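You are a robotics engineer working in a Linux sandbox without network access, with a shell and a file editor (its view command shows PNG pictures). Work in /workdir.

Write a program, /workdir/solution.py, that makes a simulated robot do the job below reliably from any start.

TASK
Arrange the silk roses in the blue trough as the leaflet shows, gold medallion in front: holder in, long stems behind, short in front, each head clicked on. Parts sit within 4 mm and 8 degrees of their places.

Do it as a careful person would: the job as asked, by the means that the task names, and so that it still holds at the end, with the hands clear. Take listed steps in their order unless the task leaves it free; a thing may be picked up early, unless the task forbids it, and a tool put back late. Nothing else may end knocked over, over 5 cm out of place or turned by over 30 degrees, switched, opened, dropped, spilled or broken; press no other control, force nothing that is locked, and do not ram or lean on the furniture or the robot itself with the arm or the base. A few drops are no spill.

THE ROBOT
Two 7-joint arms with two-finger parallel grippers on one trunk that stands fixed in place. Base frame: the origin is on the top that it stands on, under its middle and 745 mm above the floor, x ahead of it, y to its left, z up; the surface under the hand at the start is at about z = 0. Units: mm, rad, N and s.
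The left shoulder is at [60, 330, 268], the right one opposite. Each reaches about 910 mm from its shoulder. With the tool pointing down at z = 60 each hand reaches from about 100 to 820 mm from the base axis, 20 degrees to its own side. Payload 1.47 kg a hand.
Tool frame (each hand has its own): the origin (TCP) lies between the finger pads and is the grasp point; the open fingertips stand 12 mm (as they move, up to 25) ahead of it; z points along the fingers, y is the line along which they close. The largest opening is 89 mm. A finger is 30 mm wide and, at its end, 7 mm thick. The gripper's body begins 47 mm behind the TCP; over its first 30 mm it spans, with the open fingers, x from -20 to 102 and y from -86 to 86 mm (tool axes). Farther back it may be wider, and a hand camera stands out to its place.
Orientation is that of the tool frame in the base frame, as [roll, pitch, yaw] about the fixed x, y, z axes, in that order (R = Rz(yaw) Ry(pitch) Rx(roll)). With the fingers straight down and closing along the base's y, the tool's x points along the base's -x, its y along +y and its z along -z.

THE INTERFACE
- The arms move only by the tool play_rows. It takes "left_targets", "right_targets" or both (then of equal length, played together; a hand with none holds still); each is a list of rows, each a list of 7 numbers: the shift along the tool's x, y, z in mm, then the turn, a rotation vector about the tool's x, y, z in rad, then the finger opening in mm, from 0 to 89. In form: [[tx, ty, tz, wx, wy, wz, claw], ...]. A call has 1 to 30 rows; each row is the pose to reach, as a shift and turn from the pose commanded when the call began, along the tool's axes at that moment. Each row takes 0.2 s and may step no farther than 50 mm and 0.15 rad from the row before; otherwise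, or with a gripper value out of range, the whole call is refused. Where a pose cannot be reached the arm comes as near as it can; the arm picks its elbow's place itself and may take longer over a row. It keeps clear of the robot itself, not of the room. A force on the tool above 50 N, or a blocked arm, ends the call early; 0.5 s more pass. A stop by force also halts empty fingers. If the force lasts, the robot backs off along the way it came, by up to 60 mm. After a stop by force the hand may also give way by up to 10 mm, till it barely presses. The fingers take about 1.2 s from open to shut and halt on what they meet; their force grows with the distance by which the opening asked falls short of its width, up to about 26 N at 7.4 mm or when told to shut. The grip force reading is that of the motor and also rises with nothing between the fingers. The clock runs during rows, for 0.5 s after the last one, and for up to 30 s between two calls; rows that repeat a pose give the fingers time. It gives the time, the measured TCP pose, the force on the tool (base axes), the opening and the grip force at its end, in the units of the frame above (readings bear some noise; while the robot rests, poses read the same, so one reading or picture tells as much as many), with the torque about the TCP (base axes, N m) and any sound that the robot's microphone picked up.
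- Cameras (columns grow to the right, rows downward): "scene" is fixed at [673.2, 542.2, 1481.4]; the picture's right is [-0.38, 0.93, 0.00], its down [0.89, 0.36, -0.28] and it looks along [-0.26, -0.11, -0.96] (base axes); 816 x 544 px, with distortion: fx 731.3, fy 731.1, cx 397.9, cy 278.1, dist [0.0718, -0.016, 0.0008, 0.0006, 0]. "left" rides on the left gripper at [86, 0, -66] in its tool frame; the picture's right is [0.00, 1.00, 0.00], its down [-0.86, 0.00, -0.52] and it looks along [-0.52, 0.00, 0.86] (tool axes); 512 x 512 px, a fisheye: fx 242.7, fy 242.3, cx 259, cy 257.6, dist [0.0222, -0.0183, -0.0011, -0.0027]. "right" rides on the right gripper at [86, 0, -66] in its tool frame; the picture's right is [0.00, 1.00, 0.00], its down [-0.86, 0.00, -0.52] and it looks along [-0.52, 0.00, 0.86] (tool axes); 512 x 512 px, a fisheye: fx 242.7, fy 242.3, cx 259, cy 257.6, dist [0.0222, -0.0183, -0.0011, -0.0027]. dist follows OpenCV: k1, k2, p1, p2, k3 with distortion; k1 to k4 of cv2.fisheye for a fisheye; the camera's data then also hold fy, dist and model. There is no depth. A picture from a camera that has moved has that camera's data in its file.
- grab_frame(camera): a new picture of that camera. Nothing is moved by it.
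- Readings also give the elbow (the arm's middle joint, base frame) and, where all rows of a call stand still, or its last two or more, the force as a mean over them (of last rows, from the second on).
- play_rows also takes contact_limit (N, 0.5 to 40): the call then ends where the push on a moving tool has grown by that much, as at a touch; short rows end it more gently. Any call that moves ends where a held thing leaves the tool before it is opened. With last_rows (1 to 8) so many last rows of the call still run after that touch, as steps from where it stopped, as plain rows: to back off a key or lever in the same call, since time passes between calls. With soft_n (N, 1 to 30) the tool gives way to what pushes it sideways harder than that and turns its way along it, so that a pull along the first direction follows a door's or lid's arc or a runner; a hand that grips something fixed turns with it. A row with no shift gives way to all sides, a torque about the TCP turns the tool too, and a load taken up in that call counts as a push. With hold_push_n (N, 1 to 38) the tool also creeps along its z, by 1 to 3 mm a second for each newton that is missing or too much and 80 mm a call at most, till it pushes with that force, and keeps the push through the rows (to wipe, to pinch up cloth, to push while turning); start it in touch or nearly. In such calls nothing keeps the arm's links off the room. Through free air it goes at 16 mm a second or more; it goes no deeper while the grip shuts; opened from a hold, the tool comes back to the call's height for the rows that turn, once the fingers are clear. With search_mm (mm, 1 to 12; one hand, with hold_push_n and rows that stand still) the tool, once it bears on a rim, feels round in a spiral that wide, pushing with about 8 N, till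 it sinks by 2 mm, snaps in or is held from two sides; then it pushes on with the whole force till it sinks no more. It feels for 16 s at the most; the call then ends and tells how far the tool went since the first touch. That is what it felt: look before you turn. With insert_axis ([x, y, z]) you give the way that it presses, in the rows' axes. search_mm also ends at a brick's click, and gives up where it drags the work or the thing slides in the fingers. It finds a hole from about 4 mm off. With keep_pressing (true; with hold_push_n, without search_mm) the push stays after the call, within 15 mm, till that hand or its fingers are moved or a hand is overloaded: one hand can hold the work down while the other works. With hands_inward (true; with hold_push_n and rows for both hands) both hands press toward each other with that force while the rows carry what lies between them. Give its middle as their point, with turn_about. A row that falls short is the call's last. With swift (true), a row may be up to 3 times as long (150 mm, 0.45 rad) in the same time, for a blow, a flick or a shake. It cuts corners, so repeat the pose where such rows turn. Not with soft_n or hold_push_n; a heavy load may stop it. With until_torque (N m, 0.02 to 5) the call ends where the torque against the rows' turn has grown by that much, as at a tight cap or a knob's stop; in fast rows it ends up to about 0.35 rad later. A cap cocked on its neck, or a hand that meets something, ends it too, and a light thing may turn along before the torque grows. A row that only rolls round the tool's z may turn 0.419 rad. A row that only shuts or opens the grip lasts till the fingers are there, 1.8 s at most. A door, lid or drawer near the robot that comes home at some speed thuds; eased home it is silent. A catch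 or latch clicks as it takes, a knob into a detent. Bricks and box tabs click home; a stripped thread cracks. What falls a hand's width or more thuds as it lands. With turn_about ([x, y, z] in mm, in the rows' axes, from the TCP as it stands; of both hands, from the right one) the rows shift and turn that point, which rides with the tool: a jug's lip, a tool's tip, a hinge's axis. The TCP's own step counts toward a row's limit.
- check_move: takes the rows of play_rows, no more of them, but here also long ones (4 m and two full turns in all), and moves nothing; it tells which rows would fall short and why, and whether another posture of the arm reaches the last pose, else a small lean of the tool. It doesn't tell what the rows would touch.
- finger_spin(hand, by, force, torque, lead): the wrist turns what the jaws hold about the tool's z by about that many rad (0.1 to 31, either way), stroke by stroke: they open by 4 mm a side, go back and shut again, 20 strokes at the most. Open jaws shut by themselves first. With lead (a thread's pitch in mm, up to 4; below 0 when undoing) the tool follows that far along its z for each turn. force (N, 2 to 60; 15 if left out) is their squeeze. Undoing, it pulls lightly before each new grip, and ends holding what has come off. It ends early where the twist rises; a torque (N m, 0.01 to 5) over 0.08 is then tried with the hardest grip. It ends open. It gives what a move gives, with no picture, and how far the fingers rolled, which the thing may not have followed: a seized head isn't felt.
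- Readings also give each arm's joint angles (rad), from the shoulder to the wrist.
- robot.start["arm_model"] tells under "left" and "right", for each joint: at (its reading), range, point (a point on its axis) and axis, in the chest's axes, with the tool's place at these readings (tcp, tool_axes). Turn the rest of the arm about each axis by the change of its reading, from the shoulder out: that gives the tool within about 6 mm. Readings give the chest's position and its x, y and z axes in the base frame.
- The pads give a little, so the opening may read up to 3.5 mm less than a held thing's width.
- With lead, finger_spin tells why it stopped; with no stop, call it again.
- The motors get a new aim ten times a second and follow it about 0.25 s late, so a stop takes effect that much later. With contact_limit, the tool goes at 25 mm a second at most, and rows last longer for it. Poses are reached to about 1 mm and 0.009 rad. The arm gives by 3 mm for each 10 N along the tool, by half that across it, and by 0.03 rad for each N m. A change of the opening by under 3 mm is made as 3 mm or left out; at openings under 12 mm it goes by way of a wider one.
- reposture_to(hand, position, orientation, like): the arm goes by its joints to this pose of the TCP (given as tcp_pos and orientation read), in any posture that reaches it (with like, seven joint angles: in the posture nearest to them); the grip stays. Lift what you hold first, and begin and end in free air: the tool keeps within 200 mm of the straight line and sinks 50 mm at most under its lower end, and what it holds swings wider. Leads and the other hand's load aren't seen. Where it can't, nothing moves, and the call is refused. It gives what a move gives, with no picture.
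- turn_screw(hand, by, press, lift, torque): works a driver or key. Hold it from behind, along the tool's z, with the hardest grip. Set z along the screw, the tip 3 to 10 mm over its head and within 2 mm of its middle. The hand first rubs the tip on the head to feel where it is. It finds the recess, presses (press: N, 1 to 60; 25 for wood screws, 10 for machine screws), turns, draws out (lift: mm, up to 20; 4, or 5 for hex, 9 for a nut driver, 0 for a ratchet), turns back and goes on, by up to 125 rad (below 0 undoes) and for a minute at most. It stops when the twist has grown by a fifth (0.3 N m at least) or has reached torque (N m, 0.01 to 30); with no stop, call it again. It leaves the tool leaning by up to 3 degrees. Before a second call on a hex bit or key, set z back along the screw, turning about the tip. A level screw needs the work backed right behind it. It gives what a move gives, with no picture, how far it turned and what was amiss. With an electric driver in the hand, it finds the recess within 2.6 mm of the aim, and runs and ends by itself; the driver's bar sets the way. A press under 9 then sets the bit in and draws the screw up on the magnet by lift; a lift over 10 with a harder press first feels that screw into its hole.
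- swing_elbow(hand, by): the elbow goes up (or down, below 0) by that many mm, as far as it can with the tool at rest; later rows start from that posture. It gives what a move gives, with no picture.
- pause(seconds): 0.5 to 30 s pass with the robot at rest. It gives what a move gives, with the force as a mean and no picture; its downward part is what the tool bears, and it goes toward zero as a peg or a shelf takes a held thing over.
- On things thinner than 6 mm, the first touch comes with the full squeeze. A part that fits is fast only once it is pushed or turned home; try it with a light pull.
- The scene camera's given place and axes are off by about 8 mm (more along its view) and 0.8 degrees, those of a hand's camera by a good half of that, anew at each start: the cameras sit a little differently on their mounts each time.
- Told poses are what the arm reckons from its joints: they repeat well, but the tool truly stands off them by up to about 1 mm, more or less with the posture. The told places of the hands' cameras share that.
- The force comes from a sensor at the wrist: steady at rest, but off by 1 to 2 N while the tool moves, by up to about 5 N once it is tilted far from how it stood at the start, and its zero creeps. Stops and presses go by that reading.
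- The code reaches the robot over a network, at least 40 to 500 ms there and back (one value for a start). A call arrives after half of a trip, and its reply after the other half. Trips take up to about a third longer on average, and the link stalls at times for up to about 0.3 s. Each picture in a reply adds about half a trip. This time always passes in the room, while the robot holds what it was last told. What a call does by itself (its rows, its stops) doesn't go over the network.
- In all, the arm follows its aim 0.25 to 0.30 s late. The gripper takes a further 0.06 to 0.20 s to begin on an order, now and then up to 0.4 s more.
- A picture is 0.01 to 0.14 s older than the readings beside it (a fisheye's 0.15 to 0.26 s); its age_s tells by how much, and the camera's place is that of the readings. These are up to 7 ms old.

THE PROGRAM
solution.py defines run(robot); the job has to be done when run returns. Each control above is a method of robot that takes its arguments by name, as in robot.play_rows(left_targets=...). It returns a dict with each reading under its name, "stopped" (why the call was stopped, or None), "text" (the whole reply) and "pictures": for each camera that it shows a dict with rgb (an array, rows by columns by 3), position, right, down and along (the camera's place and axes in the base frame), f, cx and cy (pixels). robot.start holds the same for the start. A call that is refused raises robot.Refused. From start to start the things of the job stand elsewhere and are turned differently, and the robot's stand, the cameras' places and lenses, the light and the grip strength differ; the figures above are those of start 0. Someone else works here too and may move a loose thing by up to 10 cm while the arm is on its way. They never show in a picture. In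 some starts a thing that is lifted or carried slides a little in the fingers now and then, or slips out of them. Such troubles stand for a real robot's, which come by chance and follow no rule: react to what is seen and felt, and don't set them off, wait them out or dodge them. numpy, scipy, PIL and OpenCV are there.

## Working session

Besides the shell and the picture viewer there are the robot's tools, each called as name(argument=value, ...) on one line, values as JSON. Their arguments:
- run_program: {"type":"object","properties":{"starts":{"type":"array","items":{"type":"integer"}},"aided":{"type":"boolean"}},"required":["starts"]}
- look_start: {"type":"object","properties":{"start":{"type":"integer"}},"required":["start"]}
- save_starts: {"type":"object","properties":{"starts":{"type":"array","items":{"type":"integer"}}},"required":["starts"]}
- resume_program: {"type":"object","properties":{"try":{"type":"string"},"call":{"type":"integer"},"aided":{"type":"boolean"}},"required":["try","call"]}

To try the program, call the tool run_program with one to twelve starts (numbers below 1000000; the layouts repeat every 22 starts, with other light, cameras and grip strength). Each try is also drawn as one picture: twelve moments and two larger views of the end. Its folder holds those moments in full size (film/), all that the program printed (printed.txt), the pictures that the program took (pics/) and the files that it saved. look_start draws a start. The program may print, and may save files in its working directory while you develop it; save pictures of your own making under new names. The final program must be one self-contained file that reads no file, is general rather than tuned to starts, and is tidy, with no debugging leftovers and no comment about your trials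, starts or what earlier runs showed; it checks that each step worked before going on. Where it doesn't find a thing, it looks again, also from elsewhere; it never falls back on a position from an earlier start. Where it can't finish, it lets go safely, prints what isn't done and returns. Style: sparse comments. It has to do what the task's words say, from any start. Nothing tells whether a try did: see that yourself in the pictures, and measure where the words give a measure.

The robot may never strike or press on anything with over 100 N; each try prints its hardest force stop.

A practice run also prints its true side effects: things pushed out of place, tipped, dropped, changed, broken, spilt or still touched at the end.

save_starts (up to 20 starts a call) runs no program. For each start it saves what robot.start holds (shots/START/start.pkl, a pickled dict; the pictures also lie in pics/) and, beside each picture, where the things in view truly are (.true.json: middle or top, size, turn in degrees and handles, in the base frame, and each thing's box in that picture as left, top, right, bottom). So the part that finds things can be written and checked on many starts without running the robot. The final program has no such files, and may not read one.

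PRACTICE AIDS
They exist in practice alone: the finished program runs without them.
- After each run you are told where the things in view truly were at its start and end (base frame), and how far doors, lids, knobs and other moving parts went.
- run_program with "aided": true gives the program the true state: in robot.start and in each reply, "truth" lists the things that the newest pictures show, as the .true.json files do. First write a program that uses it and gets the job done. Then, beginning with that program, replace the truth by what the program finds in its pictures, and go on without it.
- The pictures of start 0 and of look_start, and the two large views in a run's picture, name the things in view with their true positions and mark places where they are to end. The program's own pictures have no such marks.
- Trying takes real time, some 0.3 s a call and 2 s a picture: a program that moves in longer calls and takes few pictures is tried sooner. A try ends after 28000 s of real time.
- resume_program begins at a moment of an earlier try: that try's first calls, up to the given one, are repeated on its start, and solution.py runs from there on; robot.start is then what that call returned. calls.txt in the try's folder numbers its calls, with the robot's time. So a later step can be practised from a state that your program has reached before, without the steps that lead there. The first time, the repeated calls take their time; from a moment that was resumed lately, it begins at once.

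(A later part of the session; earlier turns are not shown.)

```bash
cd /workdir && cut -c1-200 runs/021_start2/dbg.txt | head -200
```

```text
  14.5 look 0 survey<prepare [400.  640.5 274.8] -3.14 88.8
  16.5 look 1 survey<prepare [399.8 503.6 274.6] -3.14 88.8
  18.5 look 2 survey<prepare [399.6 367.9 275.1] 3.14 88.8
  20.5 look 3 survey<prepare [400.6 231.6 274.9] 3.14 88.8
  22.8 look 4 survey<prepare [399.6  96.  275.5] 3.14 88.8
  24.9 look 5 survey<prepare [399.8 -40.2 275. ] -3.14 88.8
  29.5 look 6 prepare<g [452.5 307.  217.1] 1.04 88.8
  33.1 look 7 prepare<g [447.6 305.8 217.1] 3.04 88.8
  34.6 look 8 prepare<g [451.9 305.3 161.6] 3.04 88.8
  38.2 look 9 prepare<g [451.8 305.8 162.1] -1.25 88.8
  44.0 look 10 prepare<g [450.4 310.6 162.1] 1.05 88.8
  45.5 look 11 prepare<g [447.9 306.6 217.9] 1.04 88.8
  45.5 calibrate 6 [ 1.44  0.39 -5.83  7.71 -2.33 18.49] 0.1082068761180098 err [-0.16 -0.36  0.  ] yaw -1.4 tilt 0.0/0
  45.5   fit spot_trough trough [304.96 313.21   0.  ] d [ 1.07 -0.91  0.  ] dyaw -0.6 share 0.98 spill 0.02 err [-0.04  2.21  0.  ] yaw -1.1 tilt 0.0/0
  48.8 look 12 track<overlook [302.3 252.9 214.9] 1.53 88.8
  48.8   fit track trough [306.25 311.2    0.  ] d [ 1.29 -2.    0.  ] dyaw -0.3 share 0.98 spill 0.01 err [1.25 0.2  0.  ] yaw -1.3 tilt 0.0/0
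  48.8   fit track trough [306.21 311.22   0.  ] d [-0.05  0.02  0.  ] dyaw 0.0 share 0.98 spill 0.01 err [1.21 0.22 0.  ] yaw -1.3 tilt 0.0/0
  50.1 look 13 track<overlook [304.  251.3 215. ] 1.53 88.8
  50.1   fit track trough [306.05 310.86   0.  ] d [-0.16 -0.36  0.  ] dyaw 0.0 share 0.97 spill 0.01 err [ 1.05 -0.14  0.  ] yaw -1.3 tilt 0.0/0
  50.1 look 14 overlook<prepare [304.  251.3 215. ] 1.53 88.8
  50.1   fit overlook trough [306.07 310.96   0.  ] d [-0.14 -0.26  0.  ] dyaw 0.0 share 0.98 spill 0.01 err [ 1.07 -0.04  0.  ] yaw -1.3 tilt 0.0/0
  53.8 look 15 prepare<g [370.3 308.8 215.1] -0.04 88.8
  53.8 prepare [ 1.44  0.39 -5.83  7.71 -2.33 18.49] trough [306.07 310.96   0.  ] 87.7
  58.3 look 16 track<overlook [304.1 251.3 215. ] 1.53 88.8
  58.3   fit track trough [305.91 311.03   0.  ] d [-0.16  0.07  0.  ] dyaw -0.1 share 0.97 spill 0.01 err [0.91 0.03 0.  ] yaw -1.4 tilt 0.0/0
  58.3 look 17 overlook<put_holder [304.1 251.3 215. ] 1.53 88.8
  58.3   fit overlook trough [305.94 311.03   0.  ] d [-0.13  0.07  0.  ] dyaw -0.0 share 0.98 spill 0.01 err [0.94 0.03 0.  ] yaw -1.3 tilt 0.0/0
  65.2 look 18 put_holder<g [449.8 307.3 150. ] 1.53 88.8
  69.9   X [449.5 308.1  90.6] [ 0.  -0.2  0.1] ["stopped in row 5 (left hand): the force on the tool changed by as much as was asked; the commanded pose now lies on the row's line, as far along as th
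  69.9 TROUBLE the hand touched something
  77.2 look 19 track<overlook [303.1 251.2 214.7] 1.53 88.8
  77.2   fit track trough [307.02 310.9    0.  ] d [ 1.08 -0.13  0.  ] dyaw 0.4 share 0.98 spill 0.03 err [ 2.02 -0.1   0.  ] yaw -0.9 tilt 0.0/0
  77.2 look 20 overlook<put_holder [303.1 251.2 214.7] 1.53 88.8
  77.2   fit overlook trough [306.88 311.04   0.  ] d [0.94 0.01 0.  ] dyaw 0.4 share 0.98 spill 0.03 err [1.88 0.04 0.  ] yaw -0.9 tilt 0.0/0
  84.2 look 21 put_holder<g [449.4 307.2 150.5] 1.53 88.8
  90.7 look 22 put_holder<g [412.4 258.  150.5] 1.52 88.8
  97.0 look 23 put_holder<g [413.2 256.6 149.7] 1.52 88.8
 103.5 take holder [-0.29 -0.83 28.6 ] gap 10.1
 106.8 look 24 track<put_holder [413.4 256.7 228.2] 1.53 10.1
 106.8   fit track trough [305.93 312.26   0.  ] d [-0.95  1.22  0.  ] dyaw -0.4 share 0.97 spill 0.01 err [0.93 1.26 0.  ] yaw -1.4 tilt 0.0/0
 111.7 look 25 put_holder<g [307.1 311.  227.7] 1.54 10.1
 111.7   fit put_holder holder [307.41 310.91 199.07] d [ 1.13  0.03 -0.03] dyaw -0.8 share 0.99 spill 0.01 err [ 0.32 -1.01  0.08] yaw -0.7 tilt 0.7/0
 114.8 look 26 put_holder<g [306.1 311.3 178.9] 1.55 10.1
 114.8   fit put_holder holder [306.75 310.99 150.  ] d [-0.    0.06 -0.28] dyaw -0.0 share 0.99 spill 0.01 err [-0.14 -0.03 -1.  ] yaw -0.8 tilt 0.6/1
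 121.6   X [306.5 310.7 108.3] [-0.5  0.2  2.2] ["stopped in row 10 (left hand): the force on the tool changed by as much as was asked; the commanded pose now lies on the row's line, as far along as t
 125.2 put_holder 
 128.3 look 27 check_holder<g [305.6 270.5 215.1] 1.54 88.8
 128.3   fit check_holder trough [305.76 310.92   0.  ] d [-1.13 -0.11  0.  ] dyaw -0.4 share 0.99 spill 0.02 err [ 0.76 -0.08  0.  ] yaw -1.3 tilt 0.0/0
 128.3 check_holder [-66.   -29.99  80.    65.66  26.79  80.  ]
 134.6 look 28 survey<take_stock [399.8 -40.1 275.1] 3.14 88.8
 136.7 look 29 survey<take_stock [399.5  95.7 275.3] 3.14 88.8
 139.0 look 30 survey<take_stock [399.5 231.6 274.9] -3.14 88.8
 141.0 look 31 survey<take_stock [400.1 368.1 274.7] -3.14 88.8
 143.1 look 32 survey<take_stock [399.5 504.4 274.9] 3.14 88.8
 145.2 look 33 survey<take_stock [399.7 639.8 274.2] -3.14 88.8
 145.2   fit best_fit long [269.92 -15.22   9.  ] d [-0.2  -0.09  0.  ] dyaw -0.6 share 0.88 spill 0.25 err [-2.08  2.78  0.  ] yaw -1.5 tilt 0.0/0
 145.2   fit best_fit long [273.15  59.68   9.  ] d [-0.2  0.2  0. ] dyaw -0.9 share 0.88 spill 0.34 err [-0.85  2.68  0.  ] yaw -3.0 tilt 0.0/0
 145.2   fit best_fit short [399.68 -20.9    9.  ] d [-0.44  0.07  0.  ] dyaw -1.1 share 0.86 spill 0.17 err [-2.32  0.1  -0.5 ] yaw -1.3 tilt 0.0/0
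 145.2 take_stock [('long', [270.0, -15.0, 9.0], 0.0), ('long', [273.0, 60.0, 9.0], 0.0), ('short', [400.0, -21.0, 9.0], 0.0), ('white', [300.0, 656.0, 52.0], 0.0), ('red', [294.0, 492.0, 52.0], 0.0),
 153.1 look 34 pick_stem<plant [273.   59.9 229.8] -2.41 23.5
 153.1 study long [273.41  56.7    9.  ] yaw 177.8 share 0.94 err [-0.59 -0.3   0.  ] yaw -1.2 tilt 0.0/0
 157.7 look 35 pick_stem<plant [273.1  56.4 179.2] -2.83 23.5
 157.7 study long [273.39  56.78   9.7 ] yaw 177.7 share 0.95 err [-0.61 -0.22  0.7 ] yaw -1.3 tilt 0.0/0
 163.3 take long [  1.5    0.14 119.09] gap 8.1
 171.8 look 36 track<put_stem [282.4 377.  319.2] 1.88 8.1
 171.8   fit track trough [304.24 311.62   0.  ] d [-1.51  0.69  0.  ] dyaw 0.0 share 0.98 spill 0.01 err [-0.76  0.62  0.  ] yaw -1.3 tilt 0.0/0
 176.6 look 37 sight<g [282.9 376.8 226.8] 1.88 8.1
 176.6   fit sight long [282.76 374.62 107.07] d [ 0.91 -2.92 -0.63] dyaw -1.7 share 0.89 spill 0.11 err [-0.57 -0.58  0.05] yaw -3.2 tilt 1.6/0
 176.6 sight hole [279.72 377.13  80.  ] held [ -1.56  -0.01 119.74]
 178.0 look 38 sight<g [280.6 376.3 228.2] 1.91 8.1
 178.0   fit sight long [280.43 377.2  108.43] d [ 0.3  -0.2  -0.03] dyaw -0.6 share 0.91 spill 0.13 err [0.33 0.31 0.43] yaw -3.9 tilt 0.1/1
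 178.0 sight hole [279.87 377.14  80.  ] held [ -1.85   0.21 119.76]
 182.6 aim [280.3  378.05  87.64]
 187.4   X [281.2 376.4 163.5] [-0.6 -0.1  1.5] ["stopped in row 8 (left hand): the force on the tool changed by as much as was asked; the commanded pose now lies on the row's line, as far along as th
 189.0 put_stem 
 190.4 look 39 check_stem<plant [280.8 376.1 227. ] 1.93 23.5
 190.4   fit check_stem long [278.48 381.8   51.63] d [-1.61  3.69  7.63] dyaw 1.0 share 0.92 spill 0.19 err [-0.52  1.8   7.63] yaw -3.3 tilt 0.0/0
 197.5 look 40 pick_stem<plant [269.8 -14.9 229.5] -2.39 23.5
 197.5 study long [271.72 -18.33   9.  ] yaw 177.9 share 0.94 err [-0.28 -0.33  0.  ] yaw -1.1 tilt 0.0/0
 202.3 look 41 pick_stem<plant [272.2 -17.9 178.9] -2.82 23.5
 202.3 study long [271.55 -18.32   9.26] yaw 177.9 share 0.94 err [-0.45 -0.32  0.26] yaw -1.1 tilt 0.0/0
 208.2 take long [ -0.57  -0.46 118.94] gap 8.1
 216.4 look 42 track<put_stem [278.7 312.9 318.6] 1.88 8.1
 216.4   fit track trough [305.47 310.2    0.  ] d [-0.29 -0.72  0.  ] dyaw -0.0 share 0.97 spill 0.01 err [ 0.47 -0.8   0.  ] yaw -1.4 tilt 0.0/0
 221.3 look 43 sight<g [278.8 312.  227.2] 1.88 8.1
 221.3   fit sight long [280.52 308.08 106.95] d [ 1.52 -3.14 -1.31] dyaw -1.9 share 0.92 spill 0.17 err [-0.3   0.17 -1.09] yaw -3.1 tilt 2.0/0
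 221.3 sight hole [278.16 312.69  80.  ] held [ -4.02   0.49 120.26]
 222.7 look 44 sight<g [277.9 312.7 228.7] 1.91 8.1
 222.7   fit sight long [278.42 313.67 109.11] d [-0.17  0.14  0.73] dyaw -2.0 share 0.92 spill 0.18 err [0.26 0.16 0.11] yaw -4.6 tilt 0.5/2
 222.7 sight hole [278.26 312.51  80.  ] held [ -3.8    0.38 119.53]
 227.4 aim [278.28 313.32  87.51]
 229.9   X [278.4 312.3 195.5] [-0.6 -0.1  0. ] ["stopped in row 8 (left hand): the force on the tool changed by as much as was asked; the commanded pose now lies on the row's line, as far along as th
 234.4 aim [278.37 311.48  78.11]
 235.8   X [278.7 311.  195.4] [-0.4  0.1  0.1] ["stopped in row 4 (left hand): the force on the tool changed by as much as was asked; the commanded pose now lies on the row's line, as far along as th
 240.3 aim [277.09 314.52  77.81]
 241.6   X [277.1 313.8 197.1] [-0.2 -0.3  0.7] ["stopped in row 3 (left hand): the force on the tool changed by as much as was asked; the commanded pose now lies on the row's line, as far along as th
 246.2 aim [279.42 312.37  80.31]
 247.8   X [278.7 311.9 195.6] [-0.6 -0.1  0.2] ["stopped in row 4 (left hand): the force on the tool changed by as much as was asked; the commanded pose now lies on the row's line, as far along as th
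 252.3 aim [278.38 311.82  77.81]
 256.2   X [277.3 311.4 163.1] [-0.4 -0.2  1. ] ["stopped in row 7 (left hand): the force on the tool changed by as much as was asked; the commanded pose now lies on the row's line, as far along as th
 257.8 put_stem 
 259.1 look 45 check_stem<plant [277.3 311.7 226.9] 1.95 23.5
 259.1   fit check_stem long [275.59 315.82  49.36] d [-1.99  3.9   5.36] dyaw 2.9 share 0.92 spill 0.31 err [-0.41  1.82  5.36] yaw -2.4 tilt 0.0/0
 265.9 look 46 survey<take_stock [400.2 640.5 274.9] 3.14 88.5
 267.7 look 47 survey<take_stock [400.1 503.7 274.6] -3.14 88.5
 269.6 look 48 survey<take_stock [399.5 367.8 274.6] -3.14 88.5
 271.6 look 49 survey<take_stock [399.6 231.2 274.7] -3.14 88.5
 273.9 look 50 survey<take_stock [400.2  96.1 274.6] -3.14 88.5
 276.1 look 51 survey<take_stock [399.3 -39.9 275.2] -3.14 88.5
 276.1 take_stock [('white', [300.0, 654.0, 52.0], 0.0), ('red', [298.0, 488.0, 52.0], 0.0), ('pink', [418.0, 482.0, 52.0], 0.0), ('pink', [298.0, 570.0, 52.0], 0.0)]
 276.1 TROUBLE no long stem is seen
 279.7 look 52 survey<take_stock [399.8 -40.2 274.9] -3.14 88.5
 281.8 look 53 survey<take_stock [399.7  96.3 275.2] 3.14 88.5
 284.1 look 54 survey<take_stock [399.5 231.5 275.1] 3.14 88.5
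 286.3 look 55 survey<take_stock [399.7 368.7 275. ] 3.14 88.5
 288.3 look 56 survey<take_stock [400.  504.1 274.8] 3.14 88.5
 290.9 look 57 survey<take_stock [400.6 639.4 274.8] -3.14 88.5
 290.9   fit best_fit short [400.02 -20.91   9.  ] d [-0.26  0.05  0.  ] dyaw -0.6 share 0.87 spill 0.15 err [-1.98  0.09 -0.5 ] yaw -1.3 tilt 0.0/0
 290.9 take_stock [('short', [400.0, -21.0, 9.0], 0.0), ('white', [300.0, 654.0, 52.0], 0.0), ('red', [296.0, 490.0, 52.0], 0.0), ('pink', [298.0, 572.0, 52.0], 0.0), ('pink', [418.0, 484.0, 52.0], 0.
 290.9 TROUBLE no long stem is seen
 295.5 look 58 survey<take_stock [399.6 640.4 274.7] -3.14 88.5
 298.1 look 59 survey<take_stock [400.  504.1 274.9] -3.14 88.5
 300.1 look 60 survey<take_stock [399.6 368.8 275.4] 3.14 88.5
 302.1 look 61 survey<take_stock [399.2 232.5 275.3] 3.14 88.5
 304.4 look 62 survey<take_stock [399.7  96.4 275.5] -3.14 88.5
 306.5 look 63 survey<take_stock [399.4 -38.8 274.5] 3.14 88.5
 306.5   fit best_fit short [399.83 -21.21   9.  ] d [-0.34 -0.02  0.  ] dyaw -0.9 share 0.86 spill 0.16 err [-2.17 -0.21 -0.5 ] yaw -1.7 tilt 0.0/0
 306.5   fit best_fit short [402.83  53.5    9.  ] d [-0.01 -0.03  0.  ] dyaw -0.4 share 0.87 spill 0.13 err [-1.17 -0.5  -0.5 ] yaw -1.3 tilt 0.0/0
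 306.5 take_stock [('short', [400.0, -21.0, 9.0], 0.0), ('short', [403.0, 53.0, 9.0], 0.0), ('white', [300.0, 654.0, 52.0], 0.0), ('red', [298.0, 488.0, 52.0], 0.0), ('pink', [418.0, 484.0, 52.0], 0.0
 306.5 TROUBLE no long stem is seen
 311.2 look 64 survey<take_stock [399.6 -40.4 274.9] 3.14 88.5
 313.3 look 65 survey<take_stock [400.   96.2 275. ] -3.14 88.5
 315.6 look 66 survey<take_stock [399.7 232.6 274.5] -3.14 88.5
 317.6 look 67 survey<take_stock [399.7 367.8 274.7] 3.14 88.5
 319.6 look 68 survey<take_stock [399.6 504.2 274.9] 3.14 88.5
 321.4 look 69 survey<take_stock [399.6 639.7 274.4] 3.14 88.5
 321.4   fit best_fit short [399.71 -21.04   9.  ] d [-0.35 -0.02  0.  ] dyaw -0.6 share 0.87 spill 0.15 err [-2.29 -0.04 -0.5 ] yaw -1.3 tilt 0.0/0
 321.4 take_stock [('short', [400.0, -21.0, 9.0], 0.0), ('white', [300.0, 654.0, 52.0], 0.0), ('red', [298.0, 488.0, 52.0], 0.0), ('pink', [418.0, 484.0, 52.0], 0.0), ('pink', [298.0, 572.0, 52.0], 0.
 321.4 TROUBLE no long stem is seen
 325.3 look 70 survey<take_stock [399.9 639.5 274.7] 3.14 88.5
 328.0 look 71 survey<take_stock [399.9 503.9 274.7] 3.14 88.5
 329.9 look 72 survey<take_stock [399.8 368.7 275.3] -3.14 88.5
 332.0 look 73 survey<take_stock [399.6 232.7 274.9] -3.14 88.5
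 334.5 look 74 survey<take_stock [400.1  97.3 275.2] -3.14 88.5
 336.6 look 75 survey<take_stock [399.8 -39.1 275.3] -3.14 88.5
 336.6   fit best_fit short [399.98 -21.34   9.  ] d [-0.33 -0.    0.  ] dyaw -1.2 share 0.86 spill 0.17 err [-2.02 -0.34 -0.5 ] yaw -1.9 tilt 0.0/0
 336.6 take_stock [('short', [400.0, -21.0, 9.0], 0.0), ('white', [300.0, 654.0, 52.0], 0.0), ('red', [298.0, 488.0, 52.0], 0.0), ('pink', [418.0, 484.0, 52.0], 0.0), ('pink', [298.0, 572.0, 52.0], 0.
 343.3 look 76 pick_stem<plant [399.9 -21.7 230.4] -2.39 24.4
 343.3 study short [401.73 -21.55   9.  ] yaw 178.0 share 0.96 err [-0.27 -0.55 -0.5 ] yaw -1.0 tilt 0.0/0
 349.4 look 77 pick_stem<plant [402.3 -21.2 143.7] -2.83 24.4
 349.4 study short [401.58 -21.52   9.67] yaw 177.8 share 0.96 err [-0.42 -0.52  0.17] yaw -1.2 tilt 0.0/0
 355.0 take short [-0.79  0.17 92.63] gap 8.1
 363.4 look 78 track<put_stem [337.2 376.  292.4] 1.88 8.1
 363.4   fit track trough [304.48 312.22   0.  ] d [-1.28  1.29  0.  ] dyaw 0.4 share 0.98 spill 0.03 err [-0.52  1.22  0.  ] yaw -0.9 tilt 0.0/0
 368.2 look 79 sight<g [338.1 376.7 201. ] 1.88 8.1
 368.2   fit sight short [338.7  375.49 111.24] d [ 0.09 -1.03  2.87] dyaw -0.5 share 0.85 spill 0.05 err [-0.55 -0.4   3.74] yaw -1.7 tilt 0.3/1
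 368.2 sight hole [334.17 377.56  80.  ] held [-1.78 -0.21 89.75]
 369.7 look 80 sight<g [335.  378.4 198. ] 1.88 8.1
 369.7   fit sight short [334.85 376.9  107.68] d [ 0.23 -0.36 -0.56] dyaw -5.6 share 0.88 spill 0.07 err [-0.03  0.07  3.18] yaw -7.4 tilt 0.3/0
 369.7 sight hole [334.54 377.67  80.  ] held [-2.2  -0.09 90.31]
 374.2 aim [334.41 376.72  87.47]
 379.0   X [334.1 377.9 137.2] [-0.8 -0.1  1.3] ["stopped in row 8 (left hand): the force on the tool changed by as much as was asked; the commanded pose now lies on the row's line, as far along as th
 380.6 put_stem 
 382.0 look 81 check_stem<plant [334.5 378.7 192.6] 1.99 23.5
 382.0   fit check_stem short [332.7  378.69  47.36] d [-1.98  1.55  3.36] dyaw 5.2 share 0.96 spill 0.11 err [-1.3   0.69  2.86] yaw -2.2 tilt 0.0/0
 392.0 look 82 check_stem<plant [334.7 377.1 192.7] 1.87 23.5
 392.0   fit check_stem short [332.63 379.44  49.49] d [-2.06  2.3   5.49] dyaw -0.1 share 0.96 spill 0.12 err [-1.37  2.44  4.99] yaw -2.5 tilt 0.0/0
 399.6 look 83 survey<take_stock [399.7 639.6 274.8] -3.14 88.8
 401.5 look 84 survey<take_stock [400.1 503.6 274.8] 3.14 88.8
 403.5 look 85 survey<take_stock [399.3 367.3 274.4] -3.14 88.8
 405.6 look 86 survey<take_stock [400.2 231.3 275.3] -3.14 88.8
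 408.0 look 87 survey<take_stock [400.   96.  275.3] -3.14 88.8
 410.1 look 88 survey<take_stock [399.8 -40.2 274.6] -3.14 88.8
 410.1 take_stock [('white', [302.0, 652.0, 52.0], 0.0), ('red', [298.0, 488.0, 52.0], 0.0), ('pink', [298.0, 572.0, 52.0], 0.0), ('pink', [418.0, 484.0, 52.0], 0.0)]
 410.1 TROUBLE no short stem is seen
 413.7 look 89 survey<take_stock [399.6 -40.3 275.2] -3.14 88.8
 415.8 look 90 survey<take_stock [399.6  96.3 274.8] 3.14 88.8
 418.1 look 91 survey<take_stock [399.7 231.9 275. ] -3.14 88.8
 420.1 look 92 survey<take_stock [399.5 367.9 274.9] -3.14 88.8
 422.1 look 93 survey<take_stock [400.3 504.2 275.3] -3.14 88.8
 424.0 look 94 survey<take_stock [400.  640.7 274.9] -3.14 88.8
 424.0 take_stock [('white', [300.0, 656.0, 52.0], 0.0), ('red', [296.0, 490.0, 52.0], 0.0), ('pink', [418.0, 484.0, 52.0], 0.0), ('pink', [298.0, 570.0, 52.0], 0.0)]
 424.0 TROUBLE no short stem is seen
 427.6 look 95 survey<take_stock [400.4 639.6 274.8] -3.14 88.8
 430.2 look 96 survey<take_stock [399.9 503.9 274.8] -3.14 88.8
 432.2 look 97 survey<take_stock [399.3 368.4 275.7] 3.14 88.8
 434.2 look 98 survey<take_stock [399.5 232.3 275.2] 3.14 88.8
 437.4 look 99 survey<take_stock [400.3  95.7 275.2] -3.14 88.8
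 439.4 look 100 survey<take_stock [399.5 -40.2 275. ] -3.14 88.8
 439.4   fit best_fit short [402.7   53.62   9.  ] d [-0.04  0.04  0.  ] dyaw -0.6 share 0.87 spill 0.12 err [-1.3  -0.38 -0.5 ] yaw -1.4 tilt 0.0/0
 439.4 take_stock [('short', [403.0, 54.0, 9.0], 0.0), ('white', [302.0, 654.0, 52.0], 0.0), ('red', [296.0, 490.0, 52.0], 0.0), ('pink', [298.0, 572.0, 52.0], 0.0), ('pink', [418.0, 484.0, 52.0], 0.0
 445.0 look 101 pick_stem<plant [402.5  53.6 230.2] -2.38 23.5
 445.0 study short [403.48  53.4    9.  ] yaw 178.3 share 0.95 err [-0.52 -0.6  -0.5 ] yaw -0.7 tilt 0.0/0
 451.2 look 102 pick_stem<plant [403.8  53.8 143.5] -2.82 23.5
 451.2 study short [403.43  53.41   9.43] yaw 177.8 share 0.95 err [-0.57 -0.59 -0.07] yaw -1.2 tilt 0.0/0
 456.8 take short [ 0.    0.28 91.67] gap 8.1
 464.7 look 103 track<put_stem [335.3 309.8 291.1] 1.87 8.1
 464.7   fit track trough [305.07 311.06   0.  ] d [-0.69  0.13  0.  ] dyaw 0.1 share 0.97 spill 0.01 err [0.07 0.06 0.  ] yaw -1.2 tilt 0.0/0
 469.6 look 104 sight<g [335.1 309.9 199.9] 1.87 8.1
 469.6   fit sight short [335.69 309.21 110.49] d [ 0.15 -1.02  2.26] dyaw -7.1 share 0.89 spill 0.05 err [-0.81  0.27  2.98] yaw -8.3 tilt 0.6/0
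```

```bash
cd /workdir && cut -c1-170 runs/021_start2/dbg.txt | tail -n +201 | grep -v "survey<" 
```

```text
 469.6 sight hole [332.38 311.7   80.  ] held [-1.01 -0.15 89.41]
 471.1 look 105 sight<g [333.  311.7 197.8] 1.99 8.1
 471.1   fit sight short [332.12 311.34 109.11] d [-0.04  0.43  0.73] dyaw -2.2 share 0.90 spill 0.06 err [-0.7  -0.08  3.61] yaw -10.7 tilt 0.6/1
 471.1 sight hole [332.5  311.42  80.  ] held [-0.6  -0.01 88.69]
 475.6 aim [333.17 310.83  86.63]
 480.3   X [333.7 312.7 136. ] [-0.5 -0.4  1.1] ["stopped in row 8 (left hand): the force on the tool changed by as much as was asked; the commanded pose now lies on the 
 481.9 put_stem 
 483.3 look 106 check_stem<plant [333.6 312.8 191.9] 2.03 23.5
 483.3   fit check_stem short [330.54 312.74  47.88] d [-2.34  1.51  3.88] dyaw 8.0 share 0.97 spill 0.18 err [-1.46  1.74  3.38] yaw -2.4 tilt 0.0/0
 493.9 look 107 check_stem<plant [332.  310.8 191.3] 1.88 23.5
 493.9   fit check_stem short [331.08 313.31  49.46] d [-1.79  2.08  5.46] dyaw 1.1 share 0.95 spill 0.12 err [-0.92  2.31  4.96] yaw -1.2 tilt 0.0/0
 512.1 take_stock [('white', [302.0, 654.0, 52.0], 0.0), ('red', [296.0, 490.0, 52.0], 0.0), ('pink', [298.0, 570.0, 52.0], 0.0), ('pink', [418.0, 484.0, 52.0], 0.0)]
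 512.1 TROUBLE no short stem is seen
 526.1 take_stock [('white', [300.0, 656.0, 52.0], 0.0), ('red', [298.0, 488.0, 52.0], 0.0), ('pink', [298.0, 572.0, 52.0], 0.0), ('pink', [418.0, 484.0, 52.0], 0.0)]
 526.1 TROUBLE no short stem is seen
 541.1 take_stock [('white', [300.0, 654.0, 52.0], 0.0), ('red', [296.0, 490.0, 52.0], 0.0), ('pink', [298.0, 572.0, 52.0], 0.0), ('pink', [418.0, 484.0, 52.0], 0.0)]
 541.1 TROUBLE no short stem is seen
 556.2 take_stock [('white', [300.0, 656.0, 52.0], 0.0), ('red', [296.0, 490.0, 52.0], 0.0), ('pink', [418.0, 484.0, 52.0], 0.0), ('pink', [298.0, 572.0, 52.0], 0.0)]
 556.2 TROUBLE no short stem is seen
 570.3 take_stock [('white', [300.0, 654.0, 52.0], 0.0), ('red', [296.0, 490.0, 52.0], 0.0), ('pink', [418.0, 484.0, 52.0], 0.0), ('pink', [298.0, 572.0, 52.0], 0.0)]
 570.3 TROUBLE no yellow head is seen
 584.4 take_stock [('white', [302.0, 654.0, 52.0], 0.0), ('red', [296.0, 490.0, 52.0], 0.0), ('pink', [418.0, 484.0, 52.0], 0.0), ('pink', [298.0, 572.0, 52.0], 0.0)]
 584.4 TROUBLE no yellow head is seen
 599.7 take_stock [('white', [300.0, 654.0, 52.0], 0.0), ('red', [296.0, 490.0, 52.0], 0.0), ('pink', [300.0, 570.0, 52.0], 0.0), ('pink', [418.0, 484.0, 52.0], 0.0)]
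 599.7 TROUBLE no yellow head is seen
 615.2 take_stock [('white', [300.0, 654.0, 52.0], 0.0), ('red', [296.0, 490.0, 52.0], 0.0), ('pink', [300.0, 570.0, 52.0], 0.0), ('pink', [418.0, 484.0, 52.0], 0.0)]
 615.2 TROUBLE no yellow head is seen
 629.2 take_stock [('white', [302.0, 654.0, 52.0], 0.0), ('red', [296.0, 490.0, 52.0], 0.0), ('pink', [298.0, 570.0, 52.0], 0.0), ('pink', [418.0, 484.0, 52.0], 0.0)]
 640.1 look 162 pick_head<crown [417.9 398.3 130.2] 1.57 69.7
 640.1   fit pick_head pink [415.57 483.26  52.73] d [-2.43 -0.74  0.73] dyaw 0.0 share 0.98 spill 0.02 err [ 1.57 -0.74  0.23] yaw -89.0 tilt 0.0/0
 644.9 look 163 pick_head<crown [415.3 483.5  99.6] 1.57 69.7
 644.9   fit pick_head pink [414.21 482.9   52.  ] d [-1.35 -0.36  0.  ] dyaw 0.0 share 0.97 spill 0.03 err [ 0.21 -1.1  -0.5 ] yaw -89.0 tilt 0.0/0
 650.1 take pink [ 0.27 -0.34  5.4 ] gap 48.4
 658.6 look 164 track<put_head [334.5 376.4 274.5] 1.53 48.4
 658.6   fit track trough [303.77 312.53   0.  ] d [-1.99  1.61  0.  ] dyaw 0.1 share 0.97 spill 0.01 err [-1.23  1.53 -0.  ] yaw -1.2 tilt 0.0/0
 658.6   fit track trough [303.77 312.57   0.  ] d [0.   0.04 0.  ] dyaw 0.0 share 0.97 spill 0.01 err [-1.23  1.57 -0.  ] yaw -1.2 tilt 0.0/0
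 660.1 look 165 track<put_head [332.3 378.9 274.9] 1.53 48.4
 660.1   fit track trough [303.63 312.29   0.  ] d [-0.14 -0.28  0.  ] dyaw 0.1 share 0.96 spill 0.01 err [-1.37  1.29 -0.  ] yaw -1.2 tilt 0.0/0
 666.2 aim [332.39 379.04 176.2 ]
 668.1   X [332.6 378.  173.3] [-0.5 -0.3  0.9] ["stopped in row 6 (left hand): the force on the tool changed by as much as was asked; the commanded pose now lies on the 
 670.2 aim [332.42 377.08 171.  ]
 671.8   X [332.9 376.7 173.5] [-0.4 -0.1  0.8] ["stopped in row 4 (left hand): the force on the tool changed by as much as was asked; the commanded pose now lies on the 
 676.4 aim [333.29 381.14 171.1 ]
 677.8   X [333.4 381.4 173.3] [-0.3 -0.5  0.7] ["stopped in row 4 (left hand): the force on the tool changed by as much as was asked; the commanded pose now lies on the 
 682.3 aim [334.09 377.74 170.9 ]
 684.3   X [334.8 377.8 167.5] [-0.2  0.   0.7] ["stopped in row 6 (left hand): the force on the tool changed by as much as was asked; the commanded pose now lies on the 
 686.4   X [334.5 378.2 165.3] [ 1.1 -0.1  0.2] ['heard: snap', "stopped in row 5 (left hand): the force on the tool changed by as much as was asked; the commanded pose n
 689.0 put_head 
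 690.7 look 166 crown<<lambda> [331.1 378.2 275. ] 1.53 63.6
 698.2   X [296.6 406.9 135.9] [-0.3  1.2 -0.6] ["stopped in row 6 (left hand): the force on the tool changed by as much as was asked; the commanded pose now lies on the 
 698.2 TROUBLE the hand touched something
 715.6 take_stock [('white', [300.0, 656.0, 52.0], 0.0), ('red', [296.0, 490.0, 52.0], 0.0), ('pink', [298.0, 570.0, 52.0], 0.0)]
 727.8   X [296.4 406.3 134. ] [-0.6  1.2 -0.5] ["stopped in row 6 (left hand): the force on the tool changed by as much as was asked; the commanded pose now lies on the 
 727.8 TROUBLE the hand touched something
 745.4 take_stock [('white', [302.0, 654.0, 52.0], 0.0), ('red', [296.0, 490.0, 52.0], 0.0), ('pink', [298.0, 572.0, 52.0], 0.0)]
 757.5   X [296.4 407.1 136.2] [-0.2  1.5 -0.8] ["stopped in row 6 (left hand): the force on the tool changed by as much as was asked; the commanded pose now lies on the 
 757.5 TROUBLE the hand touched something
 774.6 take_stock [('white', [302.0, 654.0, 52.0], 0.0), ('red', [296.0, 490.0, 52.0], 0.0), ('pink', [298.0, 572.0, 52.0], 0.0)]
 786.1   X [296.5 406.5 134.6] [-0.5  1.2 -0.9] ["stopped in row 6 (left hand): the force on the tool changed by as much as was asked; the commanded pose now lies on the 
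 786.1 TROUBLE the hand touched something
 803.1 take_stock [('white', [300.0, 656.0, 52.0], 0.0), ('red', [296.0, 490.0, 52.0], 0.0), ('pink', [298.0, 572.0, 52.0], 0.0)]
 814.8 look 191 pick_head<crown [299.8 569.3 130.2] 1.57 69.7
 814.8   fit pick_head white [300.   650.95  57.21] d [-0.   -5.05  5.21] dyaw 0.0 share 0.96 spill 0.20 err [ 1.   -0.05  4.71] yaw -89.0 tilt 0.0/0
 819.5 look 192 pick_head<crown [300.  651.2  99.9] 1.57 69.7
 819.5   fit pick_head white [297.3  649.46  52.  ] d [-2.7  -1.49  0.  ] dyaw 0.0 share 0.98 spill 0.13 err [-1.7  -1.54 -0.5 ] yaw -89.0 tilt 0.0/0
 819.5 TROUBLE the head has moved
 837.8   fit best_fit long [276.31 134.45   9.  ] d [0.16 0.   0.  ] dyaw -0.8 share 0.87 spill 0.21 err [0.31 2.45 0.  ] yaw -2.2 tilt 0.0/0
 837.8 take_stock [('long', [276.0, 134.0, 9.0], 0.0), ('white', [300.0, 656.0, 52.0], 0.0), ('red', [296.0, 490.0, 52.0], 0.0), ('pink', [298.0, 572.0, 52.0], 0.0)]
 849.7 look 199 pick_head<crown [300.  570.2 129.4] 1.57 69.7
 849.7   fit pick_head white [299.82 650.83  57.78] d [-0.18 -5.17  5.78] dyaw 0.0 share 0.96 spill 0.18 err [ 0.82 -0.17  5.28] yaw -89.0 tilt 0.0/0
 854.5 look 200 pick_head<crown [300.2 651.3 100.7] 1.57 69.7
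 854.5   fit pick_head white [297.54 649.38  52.  ] d [-2.28 -1.45  0.  ] dyaw 0.0 share 0.97 spill 0.14 err [-1.46 -1.62 -0.5 ] yaw -89.0 tilt 0.0/0
 854.5 TROUBLE the head has moved
 872.2 take_stock [('white', [302.0, 654.0, 52.0], 0.0), ('red', [296.0, 490.0, 52.0], 0.0), ('pink', [300.0, 570.0, 52.0], 0.0)]
 884.1 look 207 pick_head<crown [303.1 568.1 130.5] 1.57 69.7
 884.1   fit pick_head white [299.96 650.88  57.13] d [-2.04 -3.12  5.13] dyaw 0.0 share 0.96 spill 0.21 err [ 0.96 -0.12  4.63] yaw -89.0 tilt 0.0/0
 888.8 look 208 pick_head<crown [299.2 650.5 100.2] 1.57 69.7
 888.8   fit pick_head white [297.56 649.76  52.  ] d [-2.4  -1.13  0.  ] dyaw 0.0 share 0.98 spill 0.14 err [-1.44 -1.24 -0.5 ] yaw -89.0 tilt 0.0/0
 888.8 TROUBLE the head has moved
 906.5 take_stock [('white', [302.0, 654.0, 52.0], 0.0), ('red', [296.0, 490.0, 52.0], 0.0), ('pink', [298.0, 572.0, 52.0], 0.0)]
 918.9 look 215 pick_head<crown [301.5 567.7 129.7] 1.57 69.7
 918.9   fit pick_head white [300.11 650.77  57.81] d [-1.89 -3.23  5.81] dyaw 0.0 share 0.96 spill 0.22 err [ 1.11 -0.23  5.31] yaw -89.0 tilt 0.0/0
 923.7 look 216 pick_head<crown [300.1 651.3 100.2] 1.57 69.7
 923.7   fit pick_head white [297.42 649.44  52.  ] d [-2.69 -1.34  0.  ] dyaw 0.0 share 0.98 spill 0.17 err [-1.58 -1.56 -0.5 ] yaw -89.0 tilt 0.0/0
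 923.7 TROUBLE the head has moved
```

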